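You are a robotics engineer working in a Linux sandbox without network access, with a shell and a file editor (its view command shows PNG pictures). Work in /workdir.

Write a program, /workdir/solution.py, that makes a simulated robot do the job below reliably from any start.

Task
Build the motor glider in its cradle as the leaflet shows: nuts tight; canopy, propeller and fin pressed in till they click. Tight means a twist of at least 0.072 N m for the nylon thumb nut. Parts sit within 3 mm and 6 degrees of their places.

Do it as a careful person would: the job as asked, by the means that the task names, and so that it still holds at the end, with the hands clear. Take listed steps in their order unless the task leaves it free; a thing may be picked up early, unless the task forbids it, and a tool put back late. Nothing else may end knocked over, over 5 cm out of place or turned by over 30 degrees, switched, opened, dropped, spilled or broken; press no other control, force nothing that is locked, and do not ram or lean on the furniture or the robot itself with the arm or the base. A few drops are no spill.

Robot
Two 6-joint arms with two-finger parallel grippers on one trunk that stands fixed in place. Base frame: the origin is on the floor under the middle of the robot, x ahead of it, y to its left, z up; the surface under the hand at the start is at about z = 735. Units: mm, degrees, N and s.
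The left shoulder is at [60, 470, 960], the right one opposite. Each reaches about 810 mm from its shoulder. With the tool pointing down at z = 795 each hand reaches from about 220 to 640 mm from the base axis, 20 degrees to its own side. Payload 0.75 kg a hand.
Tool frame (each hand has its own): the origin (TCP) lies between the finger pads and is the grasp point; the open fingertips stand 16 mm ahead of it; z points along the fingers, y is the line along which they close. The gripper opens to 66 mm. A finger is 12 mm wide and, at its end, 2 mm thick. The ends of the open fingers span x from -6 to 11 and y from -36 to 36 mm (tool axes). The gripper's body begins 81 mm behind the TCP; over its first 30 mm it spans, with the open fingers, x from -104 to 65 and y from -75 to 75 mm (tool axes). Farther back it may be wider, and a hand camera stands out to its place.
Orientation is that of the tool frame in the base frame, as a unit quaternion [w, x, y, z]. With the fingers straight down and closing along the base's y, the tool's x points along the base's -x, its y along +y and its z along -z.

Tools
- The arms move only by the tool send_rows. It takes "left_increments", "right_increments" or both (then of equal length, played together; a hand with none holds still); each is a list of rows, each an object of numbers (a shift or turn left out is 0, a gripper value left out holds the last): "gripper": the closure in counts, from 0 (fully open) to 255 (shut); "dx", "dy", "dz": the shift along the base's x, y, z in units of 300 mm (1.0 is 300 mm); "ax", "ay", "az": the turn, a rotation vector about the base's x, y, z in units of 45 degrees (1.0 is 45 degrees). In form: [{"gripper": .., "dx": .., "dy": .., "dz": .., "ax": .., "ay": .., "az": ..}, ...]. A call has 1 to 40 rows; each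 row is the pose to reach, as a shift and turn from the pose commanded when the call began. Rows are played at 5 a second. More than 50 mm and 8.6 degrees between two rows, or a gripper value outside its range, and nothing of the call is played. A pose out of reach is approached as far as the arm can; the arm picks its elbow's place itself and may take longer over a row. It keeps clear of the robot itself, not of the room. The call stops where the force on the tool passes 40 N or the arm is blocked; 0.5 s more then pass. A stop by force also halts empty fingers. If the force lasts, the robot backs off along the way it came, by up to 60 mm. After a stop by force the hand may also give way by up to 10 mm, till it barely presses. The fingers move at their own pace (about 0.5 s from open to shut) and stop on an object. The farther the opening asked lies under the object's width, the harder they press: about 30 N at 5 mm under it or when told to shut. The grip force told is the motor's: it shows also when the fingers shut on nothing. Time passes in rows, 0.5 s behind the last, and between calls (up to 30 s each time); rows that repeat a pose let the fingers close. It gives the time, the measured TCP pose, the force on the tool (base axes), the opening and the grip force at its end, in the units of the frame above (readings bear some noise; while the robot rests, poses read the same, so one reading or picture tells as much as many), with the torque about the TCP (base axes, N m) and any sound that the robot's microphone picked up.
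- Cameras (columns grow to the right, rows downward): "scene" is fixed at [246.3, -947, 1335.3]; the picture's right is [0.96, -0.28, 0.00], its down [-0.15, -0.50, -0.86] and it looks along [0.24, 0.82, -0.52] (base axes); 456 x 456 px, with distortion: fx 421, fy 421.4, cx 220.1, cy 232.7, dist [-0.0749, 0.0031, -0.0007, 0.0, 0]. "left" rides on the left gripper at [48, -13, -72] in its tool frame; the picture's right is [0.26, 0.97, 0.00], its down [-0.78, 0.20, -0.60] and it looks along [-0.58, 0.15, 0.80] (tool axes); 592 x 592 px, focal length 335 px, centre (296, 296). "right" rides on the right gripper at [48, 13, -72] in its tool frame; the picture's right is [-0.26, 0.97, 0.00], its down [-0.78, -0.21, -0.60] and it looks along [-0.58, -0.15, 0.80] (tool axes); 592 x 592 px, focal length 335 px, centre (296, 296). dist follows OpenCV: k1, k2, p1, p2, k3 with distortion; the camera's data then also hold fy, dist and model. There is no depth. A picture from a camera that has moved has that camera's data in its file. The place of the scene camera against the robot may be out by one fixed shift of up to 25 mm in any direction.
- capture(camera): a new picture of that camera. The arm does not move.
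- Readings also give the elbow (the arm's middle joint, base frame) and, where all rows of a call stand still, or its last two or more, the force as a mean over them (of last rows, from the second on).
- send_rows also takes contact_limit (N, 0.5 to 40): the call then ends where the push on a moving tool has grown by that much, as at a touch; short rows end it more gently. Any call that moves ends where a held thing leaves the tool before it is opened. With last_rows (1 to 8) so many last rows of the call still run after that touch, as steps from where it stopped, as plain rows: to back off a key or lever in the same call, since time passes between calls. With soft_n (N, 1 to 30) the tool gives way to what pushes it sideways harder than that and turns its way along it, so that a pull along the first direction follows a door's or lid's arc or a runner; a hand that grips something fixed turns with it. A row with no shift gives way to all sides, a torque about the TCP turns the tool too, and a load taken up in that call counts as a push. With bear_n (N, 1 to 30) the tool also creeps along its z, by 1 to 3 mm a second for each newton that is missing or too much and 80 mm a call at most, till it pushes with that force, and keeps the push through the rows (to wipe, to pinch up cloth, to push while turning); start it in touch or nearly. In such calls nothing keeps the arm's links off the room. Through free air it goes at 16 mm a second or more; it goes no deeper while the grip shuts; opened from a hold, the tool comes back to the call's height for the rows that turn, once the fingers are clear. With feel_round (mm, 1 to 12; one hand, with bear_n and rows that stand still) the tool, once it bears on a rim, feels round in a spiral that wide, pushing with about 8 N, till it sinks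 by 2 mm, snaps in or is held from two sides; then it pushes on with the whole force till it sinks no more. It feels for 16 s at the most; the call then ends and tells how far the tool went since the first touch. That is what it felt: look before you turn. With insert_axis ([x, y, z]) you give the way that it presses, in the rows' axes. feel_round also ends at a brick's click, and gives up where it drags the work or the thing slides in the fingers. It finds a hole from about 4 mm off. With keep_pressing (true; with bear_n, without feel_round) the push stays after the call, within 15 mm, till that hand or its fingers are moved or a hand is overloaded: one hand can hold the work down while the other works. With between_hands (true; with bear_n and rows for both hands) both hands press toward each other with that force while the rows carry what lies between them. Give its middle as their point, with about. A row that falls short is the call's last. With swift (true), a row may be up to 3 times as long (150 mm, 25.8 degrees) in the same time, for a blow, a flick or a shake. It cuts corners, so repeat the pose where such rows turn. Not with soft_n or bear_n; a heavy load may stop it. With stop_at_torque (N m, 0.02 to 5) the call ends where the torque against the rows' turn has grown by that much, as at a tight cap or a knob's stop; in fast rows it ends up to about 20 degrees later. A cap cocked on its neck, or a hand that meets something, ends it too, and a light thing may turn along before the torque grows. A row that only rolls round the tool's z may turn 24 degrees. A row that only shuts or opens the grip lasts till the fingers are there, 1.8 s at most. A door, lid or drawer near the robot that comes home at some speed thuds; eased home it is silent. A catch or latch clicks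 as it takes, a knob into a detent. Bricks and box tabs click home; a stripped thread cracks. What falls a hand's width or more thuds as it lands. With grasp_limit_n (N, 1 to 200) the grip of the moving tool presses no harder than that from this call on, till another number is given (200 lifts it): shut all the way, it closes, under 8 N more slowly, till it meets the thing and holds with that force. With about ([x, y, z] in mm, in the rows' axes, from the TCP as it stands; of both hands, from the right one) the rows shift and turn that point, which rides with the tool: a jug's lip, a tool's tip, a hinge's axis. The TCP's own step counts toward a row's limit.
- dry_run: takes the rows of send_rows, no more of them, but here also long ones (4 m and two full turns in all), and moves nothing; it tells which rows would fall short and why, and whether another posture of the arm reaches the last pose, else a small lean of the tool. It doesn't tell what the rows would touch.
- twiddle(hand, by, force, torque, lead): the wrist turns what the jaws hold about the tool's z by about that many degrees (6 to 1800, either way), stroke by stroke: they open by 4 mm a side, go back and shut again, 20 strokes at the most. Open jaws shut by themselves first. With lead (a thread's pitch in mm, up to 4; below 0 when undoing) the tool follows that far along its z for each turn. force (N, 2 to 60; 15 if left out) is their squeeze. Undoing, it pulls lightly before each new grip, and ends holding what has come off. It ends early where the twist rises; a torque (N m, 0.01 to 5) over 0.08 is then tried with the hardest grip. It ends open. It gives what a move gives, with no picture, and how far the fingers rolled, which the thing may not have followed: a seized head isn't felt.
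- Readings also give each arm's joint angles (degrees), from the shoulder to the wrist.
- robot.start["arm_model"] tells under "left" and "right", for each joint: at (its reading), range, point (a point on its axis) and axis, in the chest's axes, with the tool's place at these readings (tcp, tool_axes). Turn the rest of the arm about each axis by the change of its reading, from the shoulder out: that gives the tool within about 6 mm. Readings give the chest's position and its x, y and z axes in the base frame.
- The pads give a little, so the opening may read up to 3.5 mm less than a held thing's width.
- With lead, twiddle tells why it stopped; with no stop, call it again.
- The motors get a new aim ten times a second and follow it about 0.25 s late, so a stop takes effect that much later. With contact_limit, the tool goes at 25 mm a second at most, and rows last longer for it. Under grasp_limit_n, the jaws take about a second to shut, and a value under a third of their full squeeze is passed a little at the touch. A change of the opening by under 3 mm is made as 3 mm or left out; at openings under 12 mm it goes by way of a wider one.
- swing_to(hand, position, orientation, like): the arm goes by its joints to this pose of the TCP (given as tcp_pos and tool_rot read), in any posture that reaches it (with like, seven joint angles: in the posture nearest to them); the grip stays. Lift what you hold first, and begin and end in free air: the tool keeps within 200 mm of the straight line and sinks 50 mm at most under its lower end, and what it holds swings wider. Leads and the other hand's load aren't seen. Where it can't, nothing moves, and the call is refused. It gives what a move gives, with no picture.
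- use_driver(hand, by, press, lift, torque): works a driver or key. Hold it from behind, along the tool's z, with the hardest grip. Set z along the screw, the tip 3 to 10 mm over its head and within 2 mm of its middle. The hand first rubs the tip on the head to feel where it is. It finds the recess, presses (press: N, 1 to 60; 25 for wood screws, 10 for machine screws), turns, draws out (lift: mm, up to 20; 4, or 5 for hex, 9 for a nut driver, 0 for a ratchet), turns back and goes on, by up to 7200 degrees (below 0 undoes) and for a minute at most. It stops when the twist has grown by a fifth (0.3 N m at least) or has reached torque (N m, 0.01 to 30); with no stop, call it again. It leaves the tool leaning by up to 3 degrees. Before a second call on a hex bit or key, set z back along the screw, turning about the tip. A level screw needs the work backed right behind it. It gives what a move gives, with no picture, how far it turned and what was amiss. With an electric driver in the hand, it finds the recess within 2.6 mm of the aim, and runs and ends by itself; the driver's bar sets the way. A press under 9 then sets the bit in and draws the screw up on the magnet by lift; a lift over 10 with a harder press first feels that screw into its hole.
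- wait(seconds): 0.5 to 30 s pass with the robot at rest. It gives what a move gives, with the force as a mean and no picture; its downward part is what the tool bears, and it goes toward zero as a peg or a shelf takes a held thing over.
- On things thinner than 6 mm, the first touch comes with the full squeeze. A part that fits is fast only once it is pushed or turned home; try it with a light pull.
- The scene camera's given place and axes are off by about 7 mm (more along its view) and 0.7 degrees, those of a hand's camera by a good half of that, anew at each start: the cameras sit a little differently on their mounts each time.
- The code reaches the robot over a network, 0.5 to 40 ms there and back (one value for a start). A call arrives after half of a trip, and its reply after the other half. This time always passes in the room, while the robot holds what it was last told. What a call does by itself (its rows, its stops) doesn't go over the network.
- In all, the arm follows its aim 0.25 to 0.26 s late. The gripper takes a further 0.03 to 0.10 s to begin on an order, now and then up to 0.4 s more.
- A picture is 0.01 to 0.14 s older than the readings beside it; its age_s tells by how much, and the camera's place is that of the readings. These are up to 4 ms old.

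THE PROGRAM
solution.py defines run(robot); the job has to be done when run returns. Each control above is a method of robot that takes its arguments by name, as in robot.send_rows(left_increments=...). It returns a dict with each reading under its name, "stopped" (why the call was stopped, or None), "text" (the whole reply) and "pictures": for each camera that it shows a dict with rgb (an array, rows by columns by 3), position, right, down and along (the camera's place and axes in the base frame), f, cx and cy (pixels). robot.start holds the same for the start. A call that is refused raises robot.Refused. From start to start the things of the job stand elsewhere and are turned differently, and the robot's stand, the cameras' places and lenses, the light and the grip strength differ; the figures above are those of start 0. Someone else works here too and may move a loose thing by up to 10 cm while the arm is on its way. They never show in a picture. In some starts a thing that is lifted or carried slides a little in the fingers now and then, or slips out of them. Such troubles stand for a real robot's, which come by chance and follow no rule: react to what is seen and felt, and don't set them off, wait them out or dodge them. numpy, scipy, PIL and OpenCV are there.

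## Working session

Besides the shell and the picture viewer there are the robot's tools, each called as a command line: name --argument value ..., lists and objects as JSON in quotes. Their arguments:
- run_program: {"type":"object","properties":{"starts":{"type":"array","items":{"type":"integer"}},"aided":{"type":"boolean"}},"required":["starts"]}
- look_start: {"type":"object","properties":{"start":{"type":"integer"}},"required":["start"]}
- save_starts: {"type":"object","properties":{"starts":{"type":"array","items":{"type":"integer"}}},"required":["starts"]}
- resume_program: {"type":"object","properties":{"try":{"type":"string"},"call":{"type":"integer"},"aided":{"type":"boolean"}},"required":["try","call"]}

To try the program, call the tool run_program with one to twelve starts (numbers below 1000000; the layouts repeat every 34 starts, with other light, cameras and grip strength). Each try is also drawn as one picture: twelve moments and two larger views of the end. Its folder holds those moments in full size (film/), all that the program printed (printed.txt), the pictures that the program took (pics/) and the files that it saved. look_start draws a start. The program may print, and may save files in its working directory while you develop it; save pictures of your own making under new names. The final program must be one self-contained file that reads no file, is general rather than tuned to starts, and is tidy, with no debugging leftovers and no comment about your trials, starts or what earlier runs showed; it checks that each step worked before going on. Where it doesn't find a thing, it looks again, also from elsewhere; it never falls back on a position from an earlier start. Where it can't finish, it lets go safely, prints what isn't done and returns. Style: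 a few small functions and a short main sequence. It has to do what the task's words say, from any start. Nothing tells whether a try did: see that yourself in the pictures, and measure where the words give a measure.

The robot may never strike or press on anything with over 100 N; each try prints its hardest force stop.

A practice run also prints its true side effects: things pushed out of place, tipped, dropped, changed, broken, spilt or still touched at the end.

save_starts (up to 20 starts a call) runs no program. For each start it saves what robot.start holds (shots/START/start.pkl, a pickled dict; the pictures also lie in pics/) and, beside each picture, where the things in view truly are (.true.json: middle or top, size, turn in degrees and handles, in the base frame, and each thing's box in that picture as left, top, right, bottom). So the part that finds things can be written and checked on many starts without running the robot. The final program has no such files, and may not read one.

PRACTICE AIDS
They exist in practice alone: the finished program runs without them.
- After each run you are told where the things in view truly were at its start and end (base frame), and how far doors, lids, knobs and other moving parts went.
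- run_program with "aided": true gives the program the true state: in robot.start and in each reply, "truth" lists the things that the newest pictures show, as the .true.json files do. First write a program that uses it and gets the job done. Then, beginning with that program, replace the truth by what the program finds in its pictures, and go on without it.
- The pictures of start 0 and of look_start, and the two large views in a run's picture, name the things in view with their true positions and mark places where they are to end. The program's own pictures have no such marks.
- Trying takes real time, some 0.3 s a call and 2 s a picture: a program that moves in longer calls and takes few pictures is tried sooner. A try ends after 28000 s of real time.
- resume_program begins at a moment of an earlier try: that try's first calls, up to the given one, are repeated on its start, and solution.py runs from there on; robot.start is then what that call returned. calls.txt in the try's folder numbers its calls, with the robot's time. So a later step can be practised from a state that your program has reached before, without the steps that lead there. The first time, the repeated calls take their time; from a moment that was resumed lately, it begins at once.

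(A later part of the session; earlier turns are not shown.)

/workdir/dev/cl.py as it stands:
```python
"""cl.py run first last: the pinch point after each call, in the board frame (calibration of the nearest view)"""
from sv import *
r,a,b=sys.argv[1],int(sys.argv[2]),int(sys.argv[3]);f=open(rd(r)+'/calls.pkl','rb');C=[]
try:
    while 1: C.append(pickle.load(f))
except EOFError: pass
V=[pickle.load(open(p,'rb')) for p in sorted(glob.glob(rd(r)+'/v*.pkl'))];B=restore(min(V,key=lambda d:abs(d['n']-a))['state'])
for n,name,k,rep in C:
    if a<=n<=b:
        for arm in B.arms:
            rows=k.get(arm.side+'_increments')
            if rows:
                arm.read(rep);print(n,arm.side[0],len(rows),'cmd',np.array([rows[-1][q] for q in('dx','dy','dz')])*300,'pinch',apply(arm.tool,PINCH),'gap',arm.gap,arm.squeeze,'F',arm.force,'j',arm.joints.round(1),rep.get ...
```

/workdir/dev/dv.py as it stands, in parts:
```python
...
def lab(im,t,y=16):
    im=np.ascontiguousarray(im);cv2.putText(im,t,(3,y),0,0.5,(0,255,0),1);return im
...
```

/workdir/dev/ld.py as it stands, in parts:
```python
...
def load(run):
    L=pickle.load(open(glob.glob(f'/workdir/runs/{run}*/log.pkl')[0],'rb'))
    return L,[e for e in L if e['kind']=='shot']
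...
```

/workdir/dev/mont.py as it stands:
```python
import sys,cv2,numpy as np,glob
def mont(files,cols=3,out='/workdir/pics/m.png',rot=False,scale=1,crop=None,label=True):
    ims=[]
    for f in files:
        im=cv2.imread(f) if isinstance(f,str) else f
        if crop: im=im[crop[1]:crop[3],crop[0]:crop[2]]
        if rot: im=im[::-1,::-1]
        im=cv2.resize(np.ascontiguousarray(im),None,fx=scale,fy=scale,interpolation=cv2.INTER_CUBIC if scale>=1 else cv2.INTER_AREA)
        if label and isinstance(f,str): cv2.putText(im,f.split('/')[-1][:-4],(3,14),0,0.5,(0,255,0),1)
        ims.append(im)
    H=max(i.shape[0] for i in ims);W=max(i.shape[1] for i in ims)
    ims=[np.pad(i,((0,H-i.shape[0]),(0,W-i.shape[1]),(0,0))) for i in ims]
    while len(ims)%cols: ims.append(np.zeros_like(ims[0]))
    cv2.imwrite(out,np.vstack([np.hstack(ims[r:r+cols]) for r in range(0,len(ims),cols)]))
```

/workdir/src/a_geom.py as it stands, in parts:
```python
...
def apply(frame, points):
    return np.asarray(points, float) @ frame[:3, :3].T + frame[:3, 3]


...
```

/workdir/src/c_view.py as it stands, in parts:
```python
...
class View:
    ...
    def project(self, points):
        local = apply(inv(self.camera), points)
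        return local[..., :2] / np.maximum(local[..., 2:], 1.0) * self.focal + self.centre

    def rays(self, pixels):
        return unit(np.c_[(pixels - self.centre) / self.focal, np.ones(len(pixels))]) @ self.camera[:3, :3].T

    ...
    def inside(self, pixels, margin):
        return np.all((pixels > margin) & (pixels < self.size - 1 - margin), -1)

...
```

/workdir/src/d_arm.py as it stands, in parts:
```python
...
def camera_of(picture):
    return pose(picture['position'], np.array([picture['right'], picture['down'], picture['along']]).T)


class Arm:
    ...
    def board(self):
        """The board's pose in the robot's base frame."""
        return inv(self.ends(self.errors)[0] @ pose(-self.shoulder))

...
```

View /workdir/pics/m.png

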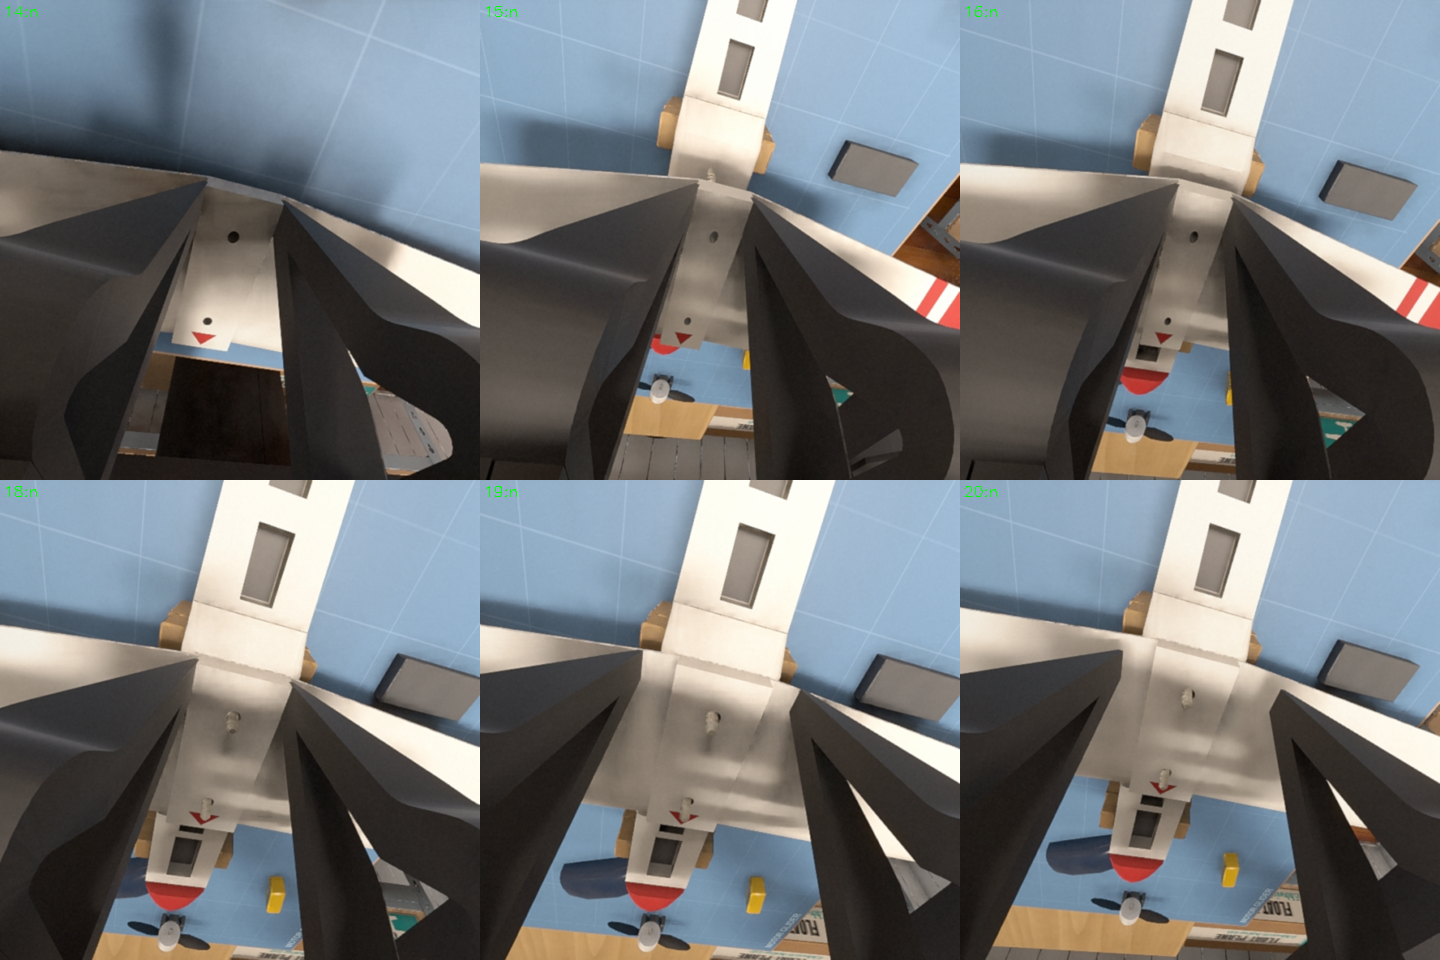

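```bash
cd /workdir/dev; W=200 ./lg 043_start91 | grep -A12 "PLAN prop" | grep -v TRUTH; W=200 ./lg 043_start88 | grep -A10 "PLAN prop"| grep -v TRUTH; python sv.py 043_start91 s370 23:300 24:300 26:300 27:300 28:300 31:300 
```

```text
69 v21 PLAN propeller left 21 True 9.85 5.00 [ 15.62 200.4 56.01]
71 v22 measure propeller 126 154 [ 0.05 -1.44 0.01 -0.07 -0. 0.07]
72 v22 rehearsed [ 0.39 -0.2 6.8 -0.63 -0.29 -0.14]
73 v22 rehearsed [ 1.32 -0.3 0.52 0.19 -0.31 -0.05]
74 v23 measure propeller 145 204 [-0.02 -0.2 0.09 0.07 -0.01 -0.23]
75 v23 arrived [-2.48 0.55 -0.55 -0.34 0.25 0.12] [-1.2 -0.3 1.4]
76 v23 arrived [ 0.67 0.24 0.44 0.16 0.05 -0.13] [-0.6 0.7 1.6]
78 v23 gripped 23.90 32.90 26 [ 0.19 -0.3 0.58] [-1.7 1.2 6. ]
79 v24 load propeller [(81, 243), (76, 252)] [ 0.54 0.03 -0.49 1.14 0.26 -1.25]
83 v25 rehearsed [-2.33 2.17 0.82 0.01 0.06 -0.24]
84 v25 rehearsed [ 1.15 0.05 0.52 0.02 0.05 -0.24]
88 v26 load propeller [(74, 240), (70, 244)] [ 0.38 -0.01 -0.3 0.11 0.74 -0.29]
88 v26 glider 67 75 [ 0.78 0.76 0.1 -0. -0.03 0.04]
100 v28 PLAN propeller left 21 True 9.85 5.01 [ 15.43 200.54 55.94]
102 v29 measure propeller 112 140 [ 0.09 -0.68 0.01 0.01 -0.02 0.39]
103 v29 rehearsed [ 3.18 3.67 2.64 -0.02 -0.34 0.27]
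104 v29 rehearsed [-1.69 -0.39 -0.22 -0.17 -0. 0.21]
105 v30 measure propeller 130 185 [-0.02 0.16 -0.05 -0.11 -0.03 0.32]
106 v30 arrived [-1.36 1.5 -0.97 0.14 0.42 -0.08] [-0.9 1.4 1. ]
107 v30 arrived [-0.38 -0.19 -0.15 0.17 0.13 0.25] [-1.3 0.1 1. ]
109 v30 gripped 24.60 22.00 26 [-0.64 -0.61 -0.34] [-1.5 1.4 2.6]
110 v31 load propeller [(78, 229), (50, 243)] [ 1.27 0.08 -1.93 0.62 0.15 0.77]
114 v32 rehearsed [-2.49 2.02 1.84 0.14 0.3 -0.13]
115 v32 rehearsed [ 0.22 -0.08 2.05 0.13 -0.16 -0.13]
```

View /workdir/pics/m.png

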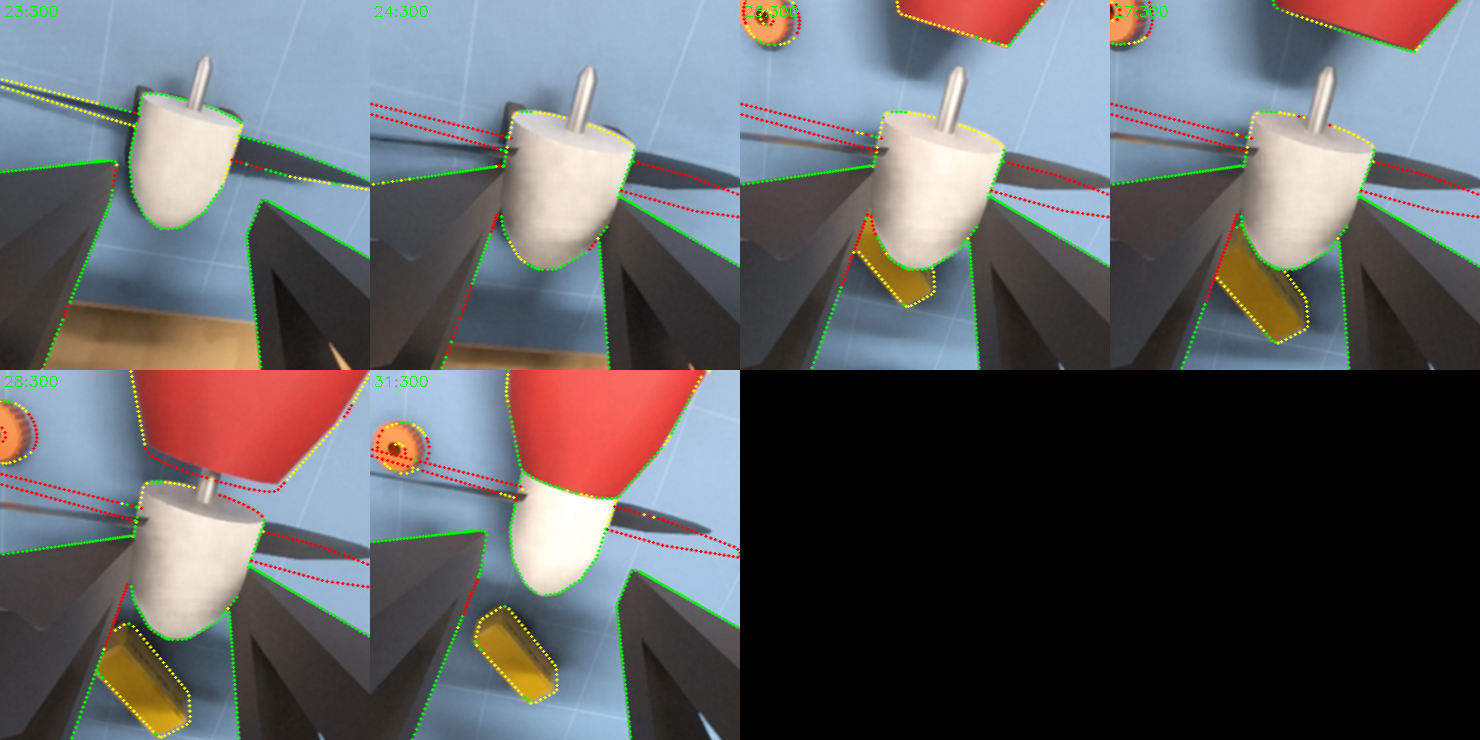

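```bash
cd /workdir; ls -t pics | head -80 | tr '\n' ' '; cat dev/ld.py; cat shots/0/pics/000_scene.true.json | head -60
```

```text
m.png m2.png m1.png a.png m3.png from kin import *
from mont import *
def load(run):
    L=pickle.load(open(glob.glob(f'/workdir/runs/{run}*/log.pkl')[0],'rb'))
    return L,[e for e in L if e['kind']=='shot']
def lab(im,t):
    im=np.ascontiguousarray(im);cv2.putText(im,t,(3,16),0,0.6,(0,255,0),2);return im
def show(S,idx,cols=3,rot=True,scale=1,gamma=1,out='/workdir/pics/m.png',crop=None):
    ims=[]
    for i in idx:
        im=S[i]['pic']['rgb'][:,:,::-1]
        if crop: im=im[crop[1]:crop[3],crop[0]:crop[2]]
        if rot: im=im[::-1,::-1]
        im=(255*(im/255.)**gamma).astype(np.uint8)
        ims.append(lab(im,f"{i} {S[i]['tag']}"))
    mont(ims,cols=cols,scale=scale,out=out)
def proj(C,P,f=334.8):
    Q=(np.asarray(P,float)-C[:3,3])@C[:3,:3]
    return Q[...,:2]/Q[...,2:]*f+295.5,Q[...,2]
def rect(im,C,o,u,v,nu,nv):
    g=np.array(o,float)+np.arange(nu)[None,:,None]*np.array(u,float)+np.arange(nv)[:,None,None]*np.array(v,float)
    uv,z=proj(C,g);uv[z<1]=-9
    return cv2.remap(im,uv[...,0].astype('f4'),uv[...,1].astype('f4'),cv2.INTER_CUBIC)
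{"time_s": 0.0, "things": [{"name": "slim battery", "centre": [461.0, 189.0, 757.0], "size": [44.0, 16.0, 20.0], "yaw": 68.0, "tilt": 0, "foot_top_z": [747.0, 767.0], "box": [186, 191, 191, 203]}, {"name": "glider receiver", "centre": [589.0, 348.0, 757.0], "size": [22.0, 14.0, 20.0], "yaw": 80.0, "tilt": 0, "foot_top_z": [747.0, 767.0], "box": [214, 169, 218, 176]}, {"name": "tail servo", "centre": [394.0, -507.0, 760.0], "size": [22.0, 18.0, 26.0], "yaw": 123.0, "tilt": 0, "foot_top_z": [747.0, 773.0], "box": [232, 369, 245, 389]}, {"name": "tail servo", "centre": [346.0, -396.0, 760.0], "size": [22.0, 18.0, 26.0], "yaw": 98.0, "tilt": 0, "foot_top_z": [747.0, 773.0], "box": [189, 330, 201, 348]}, {"name": "glider wing", "centre": [340.0, -70.0, 769.0], "size": [78.0, 462.0, 20.0], "yaw": 0.0, "tilt": 0, "foot_top_z": [759.0, 779.0], "box": [140, 201, 191, 304]}, {"name": "glider tailplane", "centre": [475.0, -354.0, 759.0], "size": [59.0, 172.0, 5.0], "yaw": -90.0, "tilt": 0, "foot_top_z": [757.0, 762.0], "box": [212, 300, 299, 330]}, {"name": "glider canopy", "centre": [532.0, -7.0, 759.0], "size": [92.0, 44.0, 25.0], "yaw": -123.0, "tilt": 0, "foot_top_z": [747.0, 772.0], "box": [224, 216, 242, 238]}, {"name": "nylon thumb nut", "centre": [519.0, -125.0, 753.0], "size": [16.0, 16.0, 12.0], "yaw": 34.0, "tilt": 0, "foot_top_z": [747.0, 759.0], "box": [236, 247, 243, 254]}, {"name": "nylon thumb nut", "centre": [557.0, -115.0, 753.0], "size": [16.0, 16.0, 12.0], "yaw": -164.0, "tilt": 0, "foot_top_z": [747.0, 759.0], "box": [249, 242, 256, 249]}, {"name": "glider fin", "centre": [555.0, -458.0, 789.0], "size": [66.0, 5.0, 84.0], "yaw": -90.0, "tilt": 0, "foot_top_z": [747.0, 831.0], "box": [305, 313, 327, 350]}, {"name": "glider propeller", "centre": [457.0, 311.0, 768.0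], "size": [108.0, 26.0, 45.0], "yaw": -180.0, "tilt": 90, "foot_top_z": [747.0, 789.0], "box": [165, 174, 196, 184]}, {"name": "glider fuselage", "centre": [470.0, -74.0, 815.0], "size": [407.0, 44.0, 64.0], "yaw": -90.0, "tilt": 0, "foot_top_z": [783.0, 847.0], "box": [191, 187, 244, 272]}, {"name": "blue project board", "centre": [455.0, -70.0, 771.0], "size": [900.0, 390.0, 72.0], "yaw": -90.0, "tilt": 0, "foot_top_z": [735.0, 807.0], "box": [120, 171, 376, 413]}]}
```

```bash
cd /workdir/dev; python - <<'E'
from ld import *
L,S=load('006')
print([(i,s['tag']) for i,s in enumerate(S)])
E
ls ../runs | head -20 | tr '\n' ' '; ls ../runs/00[1-5]*/ | head -60 | tr '\n' ' '
```

```text
[(0, 'grip0'), (1, 'grip45'), (2, 'grip90'), (3, 'grip135'), (4, 'grip180'), (5, 'grip90c'), (6, 'g255'), (7, 'g200'), (8, 'g150'), (9, 'g100'), (10, 'g50'), (11, 'g0'), (12, 'g255'), (13, 'g200'), (14, 'g150'), (15, 'g100'), (16, 'g50'), (17, 'g0'), (18, 'nose'), (19, 'nose'), (20, 'nose'), (21, 'stud'), (22, 'stud'), (23, 'stud'), (24, 'nosehole'), (25, 'nosehole'), (26, 'prop'), (27, 'prop'), (28, 'prop'), (29, 'prop'), (30, 'prop'), (31, 'prop'), (32, 'prop'), (33, 'bat'), (34, 'bat'), (35, 'bat'), (36, 'rx'), (37, 'rx'), (38, 'rx'), (39, 'rx'), (40, 'wing'), (41, 'wing'), (42, 'wing'), (43, 'wing'), (44, 'wing'), (45, 'wing'), (46, 'wing'), (47, 'stud'), (48, 'stud'), (49, 'stud'), (50, 'svp'), (51, 'svp'), (52, 'svp'), (53, 'tail'), (54, 'tail'), (55, 'tail'), (56, 'tail'), (57, 'tail'), (58, 'tp'), (59, 'tp'), (60, 'tp'), (61, 'tp'), (62, 'fin'), (63, 'fin'), (64, 'fin'), (65, 'servo'), (66, 'servo'), (67, 'servo'), (68, 'servo'), (69, 'servo'), (70, 'servo')]
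003_start9 004_start0 005_start0 006_start0 007_start2 007_start6 007_start7 008_start3 009_start0 010_start0 011_start0 012_start0 012_start2 013_start0 014_start3 015_start3 016_start3 017_start3 018_start0 019_start3 ../runs/003_start9/: pics  ../runs/004_start0/: calls.txt film film.png log.pkl pics printed.txt solution.py  ../runs/005_start0/: calls.txt film film.png log.pkl pics printed.txt solution.py 
```

```bash
cd /workdir/dev; python - <<'E'
from ld import *
for r in ('004','005'):
    L,S=load(r)
    print([(i,s['tag']) for i,s in enumerate(S)])
E
```

```text
Traceback (most recent call last):
  File "<stdin>", line 3, in <module>
  File "/workdir/dev/ld.py", line 5, in load
    return L,[e for e in L if e['kind']=='shot']
                              ~^^^^^^^^
KeyError: 'kind'
```

```bash
cd /workdir/dev; python - <<'E'
import cv2,glob,numpy as np
F=sorted(glob.glob('/workdir/runs/00[345]*/pics/*_[lr]*.png'))
print(len(F))
ims=[]
for f in F:
    im=cv2.imread(f);g=im.min(2);ims.append(((g>150).mean(),f))
ims.sort(reverse=True)
print(ims[:6])
cv2.imwrite('/workdir/pics/m.png',np.hstack([cv2.resize(cv2.imread(f)[::-1,::-1],(740,740),interpolation=cv2.INTER_CUBIC) for _,f in ims[:2]]))
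E
```

```text
38
[(np.float64(0.21828204894083272), '/workdir/runs/005_start0/pics/012_right.png'), (np.float64(0.20890020087655223), '/workdir/runs/005_start0/pics/005_right.png'), (np.float64(0.16014768991964937), '/workdir/runs/004_start0/pics/012_right.png'), (np.float64(0.1593544558071585), '/workdir/runs/005_start0/pics/010_right.png'), (np.float64(0.1551999634769905), '/workdir/runs/004_start0/pics/004_right.png'), (np.float64(0.15022941015339664), '/workdir/runs/005_start0/pics/036_left.png')]
```

View /workdir/pics/m.png

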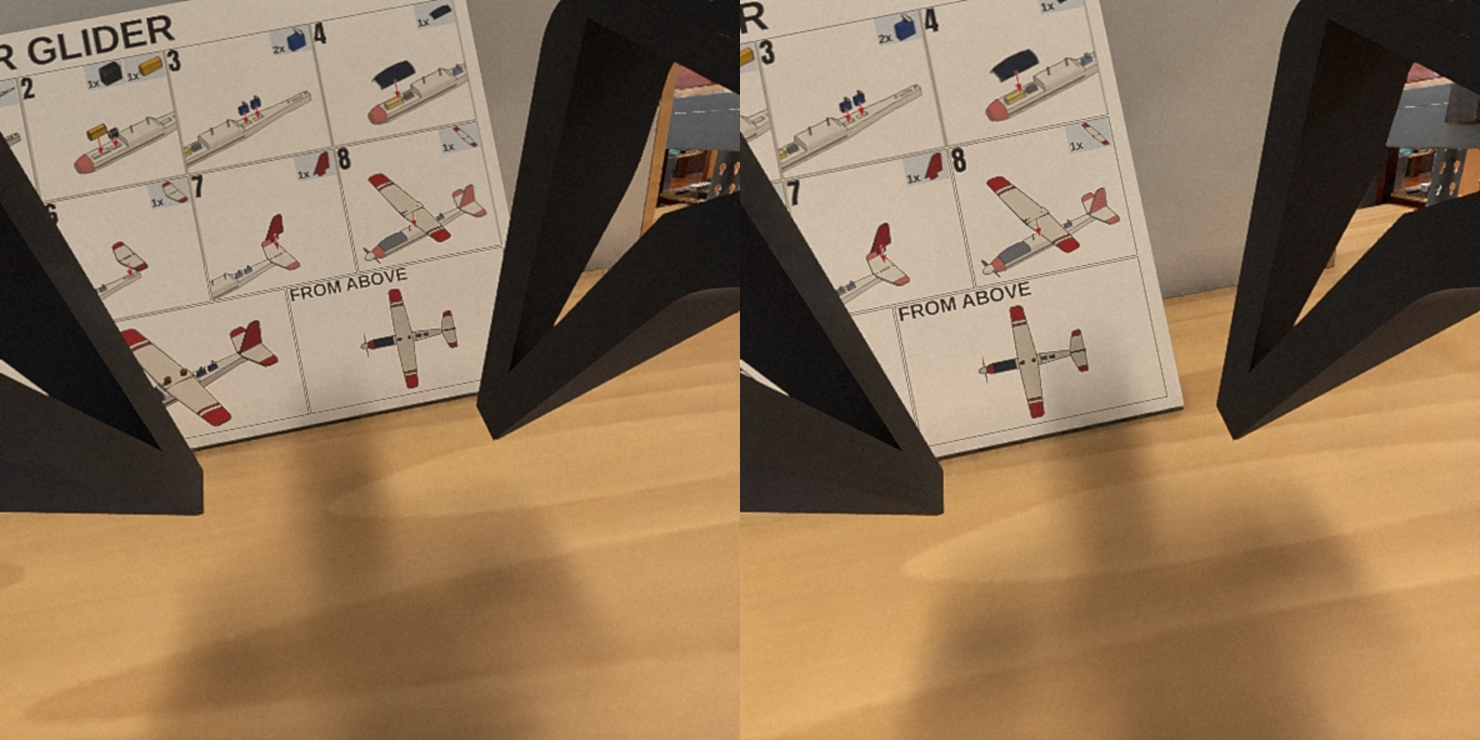

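```bash
cd /workdir/dev; python - <<'E'
import cv2,glob,numpy as np
ims=[]
for s in (37,42,59,43):
    im=cv2.imread(f'/workdir/runs/043_start{s}/film.png');ims.append(im[600:,740:1180])
cv2.imwrite('/workdir/pics/m.png',np.hstack(ims))
E
for s in 37 42 59 43; do python cl.py 043_start$s 39 46 | cut -c1-130 | tail -3; done; W=200 ./lg 042_start42 32;  W=200 ./lg 042_start37 30
```

```text
39 r 2 cmd [0. 0. 0.] pinch [-78.33   2.14  14.18] gap 29.5 4.2 F [0.2 0.  3.1] j [53.2 54.1 57.8 10.8 76.9 49.2]  
41 r 6 cmd [ 0.1  -0.29 35.01] pinch [-80.79  -1.44  30.79] gap 26.5 24.5 F [ 0.3  0.5 -1.1] j [53.1 52.7 57.3 10.7 80.1 49.8]  st
40 l 1 cmd [0. 0. 0.] pinch [-80.68  -0.77  15.68] gap 30.1 15.9 F [-0.5  1.6  0.7] j [-53.9  39.5  86.2  -1.5  55.8 127. ]  
41 l 2 cmd [0. 0. 0.] pinch [-80.93  -0.85  15.9 ] gap 28.3 7.6 F [-1.   1.4  3.2] j [-54.1  39.5  86.1  -1.1  55.9 126.7]  
43 l 6 cmd [-0.02 -0.04 35.03] pinch [-84.15   2.72  41.98] gap 25.5 23.5 F [-0.8  1.  -0.1] j [-54.   36.7  85.4  -1.3  60.8 126.
42 l 1 cmd [0. 0. 0.] pinch [-80.13   0.97  16.82] gap 27.8 13.6 F [-0.8  2.6  1.7] j [-62.   43.2  79.8  13.5  53.6 112. ]  
43 l 2 cmd [0. 0. 0.] pinch [-80.12   0.77  16.82] gap 26.5 7.0 F [-0.5  3.3  2.3] j [-62.   43.3  79.8  13.5  53.7 112. ]  
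45 l 6 cmd [ 0.25  0.04 35.05] pinch [-81.19   2.22  40.75] gap 23.9 25.2 F [-0.2 -0.6 -1.9] j [-62.   41.   78.7  12.7  57.9 112.
40 r 1 cmd [0. 0. 0.] pinch [-79.     0.31  16.12] gap 30.4 12.8 F [-1.9 -2.4  1.3] j [55.8 55.9 55.6  2.2 74.5 48.6]  
41 r 2 cmd [0. 0. 0.] pinch [-78.92   0.33  16.16] gap 29.1 5.6 F [-2.1 -2.1  1.4] j [55.8 55.9 55.4  2.3 74.6 48.5]  
43 r 6 cmd [ 0.25  0.51 34.95] pinch [-80.14  -1.51  41.77] gap 26.4 23.2 F [-0.2 -1.7 -1.5] j [55.9 54.2 53.9  2.  79.  48.8]  st
30 v11 CHECKPOINT pulled 30
31 v11 {'name': 'blue project board', 'centre': [447.0, 68.0, 771.0], 'size': [900.0, 390.0, 72.0], 'yaw': -91.0, 'tilt': 0, 'foot_top_z': [735.0, 807.0]}
32 v11 TRUTH [('fuse', [16, -4, 68], 0, 0), ('batt', [-101, 270, 10], 191, 0), ('rece', [242, 491, -5], -82, 90), ('serv', [-101, -337, 13], 86, 0), ('serv', [-155, -375, 13], 152, 0), ('cano', [61, 2
32 v11 PLAN wing left 3 True 5.00 5.00 [15. 28. 80.]
36 v12 measure wing 250 251 [ 0.96 -0.03 0.01 0.01 0.05 0.03]
37 v12 rehearsed [ 2.17 1.35 3.27 -0.23 -0.38 0.02]
38 v12 rehearsed [ 0.91 -0.43 0.79 -0.12 0.08 0.03]
39 v13 measure wing 225 249 [ 0.15 0.06 0.04 -0.35 0.15 -0. ]
40 v13 arrived [-0.57 -0.3 0.05 0.03 0.06 0.07] [-1.7 3. 0.7]
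42 v13 gripped 25.30 29.50 32 [ 0.28 0.37 -0.25] [-1.2 2.9 1.9]
43 v14 load wing [(211, 225)] [-0.12 -0.11 -0.25 -0.05 0.34 0.54]
47 v15 load wing [(181, 234), (186, 234)] [ 0.06 0.01 -0.1 -0.09 0.12 0.05]
47 v15 glider 157 157 [ 0.72 0.29 0.18 -0.06 -0.09 0.01]
47 v15 offset 51.93 [-1.48 0.17 0. ] [ 3.35 0.88 -0.24]
48 v15 rehearsed [ 3.67 0.08 6.21 -0.81 -0.66 0.39]
49 v15 rehearsed [-0.11 -0.09 -0.25 0.07 -0.09 -0.04]
50 v16 load wing [(191, 234)] [ 0.09 0.02 -0.14 0.11 0.03 -0.05]
50 v16 glider 194 194 [ 0.66 0.33 0.3 -0.03 -0.01 0.03]
50 v16 offset 26.72 [-0.03 -0.25 0. ] [-0.07 -0.21 -0.12]
50 v16 CHECKPOINT over8 50
51 v16 peck 0.73 [-0.04 0.37 0. ] [-0.3 -0.6 0.6]
52 v17 load wing [(162, 226), (170, 227)] [ 0.28 0.29 0.11 -0.18 -0.5 -0.27]
52 v17 glider 215 216 [ 0.51 0.34 -0.85 -0.19 -0.22 -0. ]
52 v17 offset 15.08 [-0.31 -0.09 0. ] [0.6 0.19 0.2 ]
53 v17 push 2 -0.97 [-1.15 -0.24 0. ] [-0.1 0.1 3.4]
55 v17 TR [('fuselage', [15.1, -3.7, 66.0], (0.0), 1, [34.0, 99.0]), ('wing', [14.5, 29.3, 87.0], (0.0), 1, [74.0, 100.0])]
58 v18 TR [('fuselage', [15.1, -3.7, 67.0], (0.0), 0, [34.0, 99.0]), ('wing', [14.5, 30.3, 87.0], (0.0), 1, [74.0, 100.0])]
59 v19 pinch [14.61 -4.38 81.27] 53.80
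61 v19 TR [('fuselage', [15.1, -2.7, 68.0], (0.0), 0, [36.0, 100.0]), ('wing', [14.5, 30.3, 90.0], (0.0), 0, [80.0, 100.0])]
62 v20 glider 248 251 [ 0.01 0.9 0.21 -0.03 0.13 -0.03]
62 v20 seated wing [(172, 223), (176, 200)] [-0.94 1.05 -2.07 2.98 -0.03 0.02]
62 v20 TROUBLE the wing is not in its seat
32 v11 TRUTH [('fuse', [16, -4, 68], 1, 0), ('batt', [-23, 315, 10], 64, 0), ('rece', [144, 386, 10], 200, 0), ('serv', [-29, -181, 13], 124, 0), ('serv', [-14, -353, 13], 51, 0), ('cano', [38, 227, 1
32 v11 PLAN wing right 8 True 10.00 10.00 [15. 28. 80.]
35 v12 measure wing 254 254 [ 1. 0.1 -0.07 0.1 0.02 0.19]
36 v12 rehearsed [-1.72 -0.41 4.66 -0.1 -0.09 -0.07]
37 v12 rehearsed [ 1.2 1.5 -0.72 0.12 -0.21 -0.09]
38 v12 look r no grid
38 v13 measure wing 196 198 [ 0.32 -0.06 -0.12 -0.02 0.06 -0.02]
39 v13 arrived [-0.76 -0.64 0.82 0.26 -0.27 -0. ] [-0.1 -0.6 1.1]
41 v13 gripped 22.20 29.20 32 [-1.33 0.85 -0.62] [-0.7 -0.6 1.1]
42 v14 load wing [(165, 166)] [-0.09 -0.01 0.15 -0.01 0.95 0.31]
45 v15 load wing [(138, 174)] [-0.11 0.04 0.11 -0.02 0.28 0.04]
45 v15 glider 44 44 [ 0.05 -1.92 0.03 -0. -0.13 -0.02]
45 v15 offset 94.90 [-45.32 9.52 0. ] [ 0.01 -6.86 34.46]
46 v15 rehearsed [-1.13 0.6 4.67 1.06 -1.13 -0.36]
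47 v15 rehearsed [ 0.74 -0.1 -0.39 0.09 -0.15 -0.07]
48 v16 load wing [(157, 175)] [-0.01 0.02 0.07 0.02 0.11 -0.07]
48 v16 glider 54 60 [ 0.42 -1.91 -0.04 0.01 -0.3 0.14]
48 v16 offset 31.95 [5.28 1.17 0. ] [ 0.25 -1.12 -0.21]
48 v16 CHECKPOINT over8 48
49 v16 peck 1.83 [ 0.9 -1.04 0. ] [0. 0.6 3. ]
50 v17 load wing [(156, 167)] [ 0.14 -0.05 -0.03 0.14 2.78 0.01]
50 v17 glider 46 46 [ 0.22 -1.22 -2.2 0.42 -0.16 0.08]
50 v17 offset 18.92 [ 0.89 -1.66 0. ] [ 2.55 -0.19 -0.21]
51 v17 peck 1.05 [-2.25 0.41 0. ] [-0.4 -0.5 2.4]
52 v18 load wing [(153, 167)] [ 0. -0.04 0.02 0.05 0.5 -0.08]
52 v18 glider 42 42 [ 0.43 -0.05 -2.14 0.3 -0.31 0.07]
52 v18 offset 14.25 [-2.49 -0.8 0. ] [0.44 0.36 0.34]
53 v18 push 2 7.11 [-0.51 0.44 0. ] [-3.1 -2.5 10.8]
56 v18 !! stopped in row 3 (right hand): the held thing left the tool; the commanded pose is now the measured one {}
56 v18 TROUBLE stopped in row 3 (right hand): the held thing left the tool; the commanded pose is now the measured one
```

View /workdir/pics/m.png

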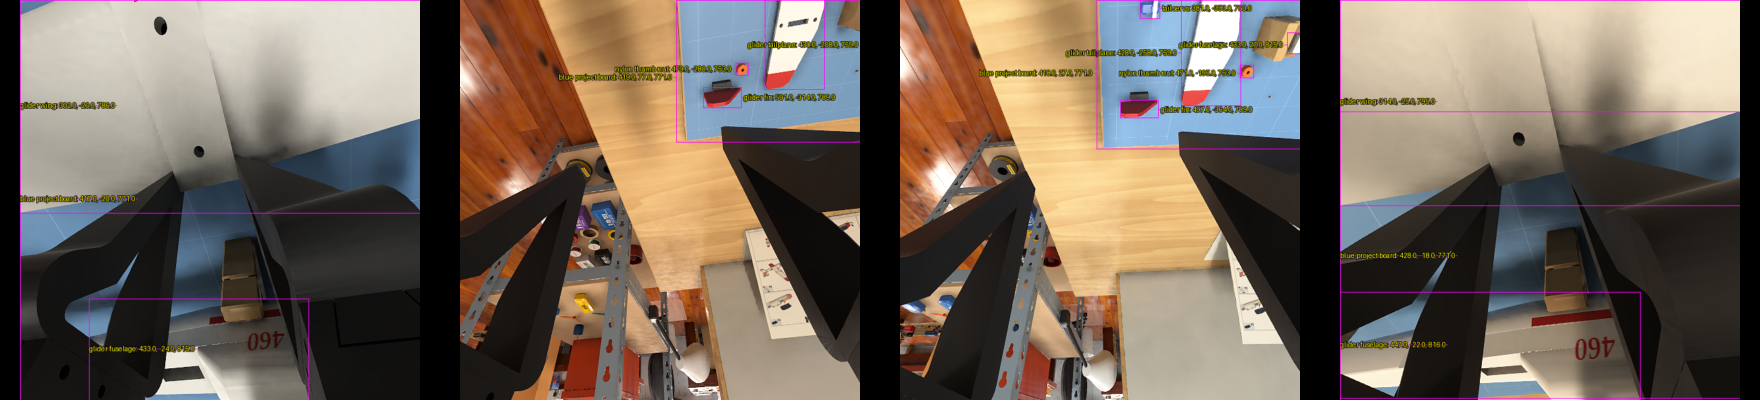

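```bash
cd /workdir/dev; python - <<'E'
from sv import *
import json
# planes of the beam's front top edge from hand pictures
out=[]
for run in ('043_start45',):
  for i in range(0,48):
    B,arm,v,d=load(run,i)
    if not arm.located and i not in(33,38): continue
    P=apply(inv(arm.board),[(150,y,833) for y in range(-400,401,50)]);px=v.project(P);ok=v.inside(px,20)&(apply(inv(v.camera),P)[:,2]>20)
    if ok.sum()>=2: out.append((i,(arm.board@v.camera)[:3,3].round()))
print(out)
ims=[]
for i,_ in out[:: max(1,len(out)//6)][:6]:
    B,arm,v,d=load('043_start45',i);im=(255*(d['pic']['rgb'][:,:,::-1]/255.)**.6).astype('u1').copy()
    for x,z,c in((150,833,(0,0,255)),(170,833,(0,255,0)),(150,790,(255,0,0))):
        P=apply(inv(arm.board),[(x,y,z) for y in range(-600,601,10)]);px=v.project(P)[apply(inv(v.camera),P)[:,2]>10]
        for p in px: cv2.circle(im,tuple(int(a) for a in p),2,c,-1)
    ims.append(lab(cv2.resize(im,(480,480)),str(i)))
ims+=[0*ims[0]]*(6-len(ims))
cv2.imwrite('/workdir/pics/m.png',np.vstack([np.hstack(ims[:3]),np.hstack(ims[3:])]))
E
```

```text
[]Traceback (most recent call last):
  File "<stdin>", line 19, in <module>
IndexError: list index out of range
```

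View /workdir/pics/m.png

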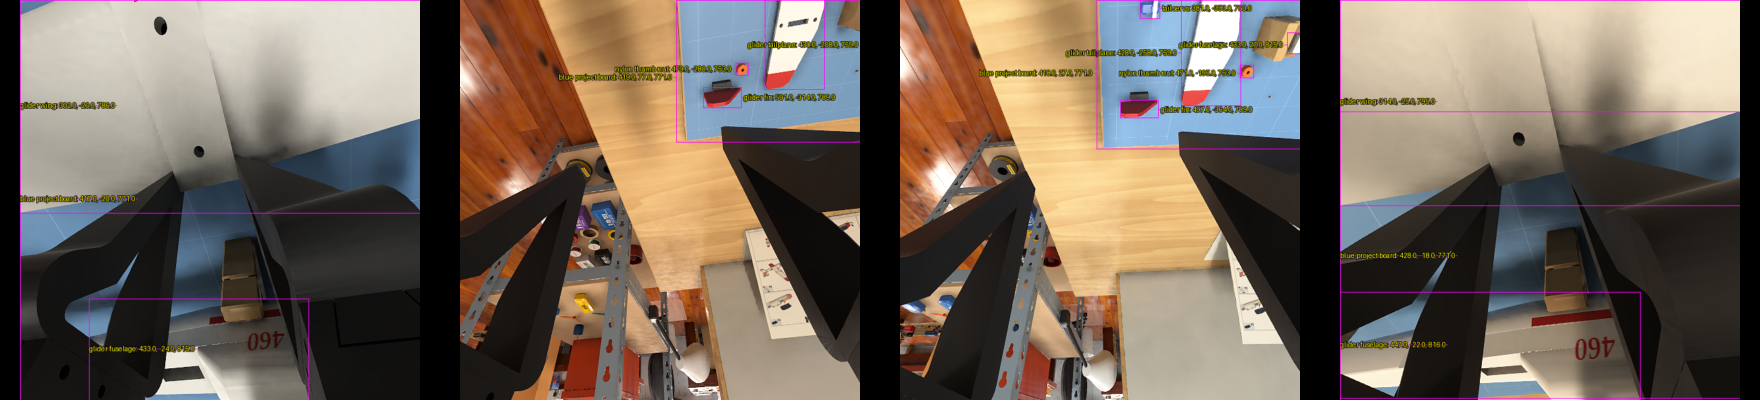

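```bash
cd /workdir/dev; python - <<'E'
from sv import *
import json
for i,pts in ((33,[(0,137),(480,262)]),(34,[(0,165),(480,58)])):
    B,arm,v,d=load('043_start45',i);C=arm.board@v.camera;print(i,'cam',C[:3,3])
    r=v.rays(np.array(pts)*592/480)@arm.board[:3,:3].T
    for z in (850,833,800,780,760):
        print(z,[(C[:3,3]+q*(z-C[2,3])/q[2]).round(0)[:2] for q in r])
d=pickle.load(open('/workdir/shots/11/start.pkl','rb'));p=d['pictures']['scene']
C=camera_of(p);im=(255*(p['rgb'][:,:,::-1]/255.)**.5).astype('u1');im=cv2.resize(im,(912,912),interpolation=cv2.INTER_CUBIC)
K=np.array([[p['f'],0,p['cx']],[0,p['f'],p['cy']],[0,0,1]]);T=inv(C)
for x,z,c in((130,833,(0,0,255)),(150,833,(0,255,0)),(130,790,(255,0,0))):
    P=np.array([(x,y,z) for y in range(-600,601,30)],float);px=cv2.projectPoints(P,cv2.Rodrigues(T[:3,:3])[0],T[:3,3],K,np.array(p['dist']))[0][:,0]*2
    for q in px: cv2.circle(im,tuple(int(a) for a in q),2,c,-1)
cv2.imwrite('/workdir/pics/m.png',im[200:,:600])
E
```

```text
33 cam [155.79 199.7  887.58]
850 [array([176., 172.]), array([176., 253.])]
833 [array([185., 160.]), array([185., 278.])]
800 [array([203., 136.]), array([202., 325.])]
780 [array([214., 122.]), array([213., 353.])]
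760 [array([224., 107.]), array([223., 382.])]
34 cam [ 170.28 -256.78  893.66]
850 [array([ 180., -301.]), array([ 180., -226.])]
833 [array([ 184., -318.]), array([ 184., -215.])]
800 [array([ 191., -351.]), array([ 192., -192.])]
780 [array([ 196., -371.]), array([ 197., -178.])]
760 [array([ 200., -391.]), array([ 201., -164.])]
```

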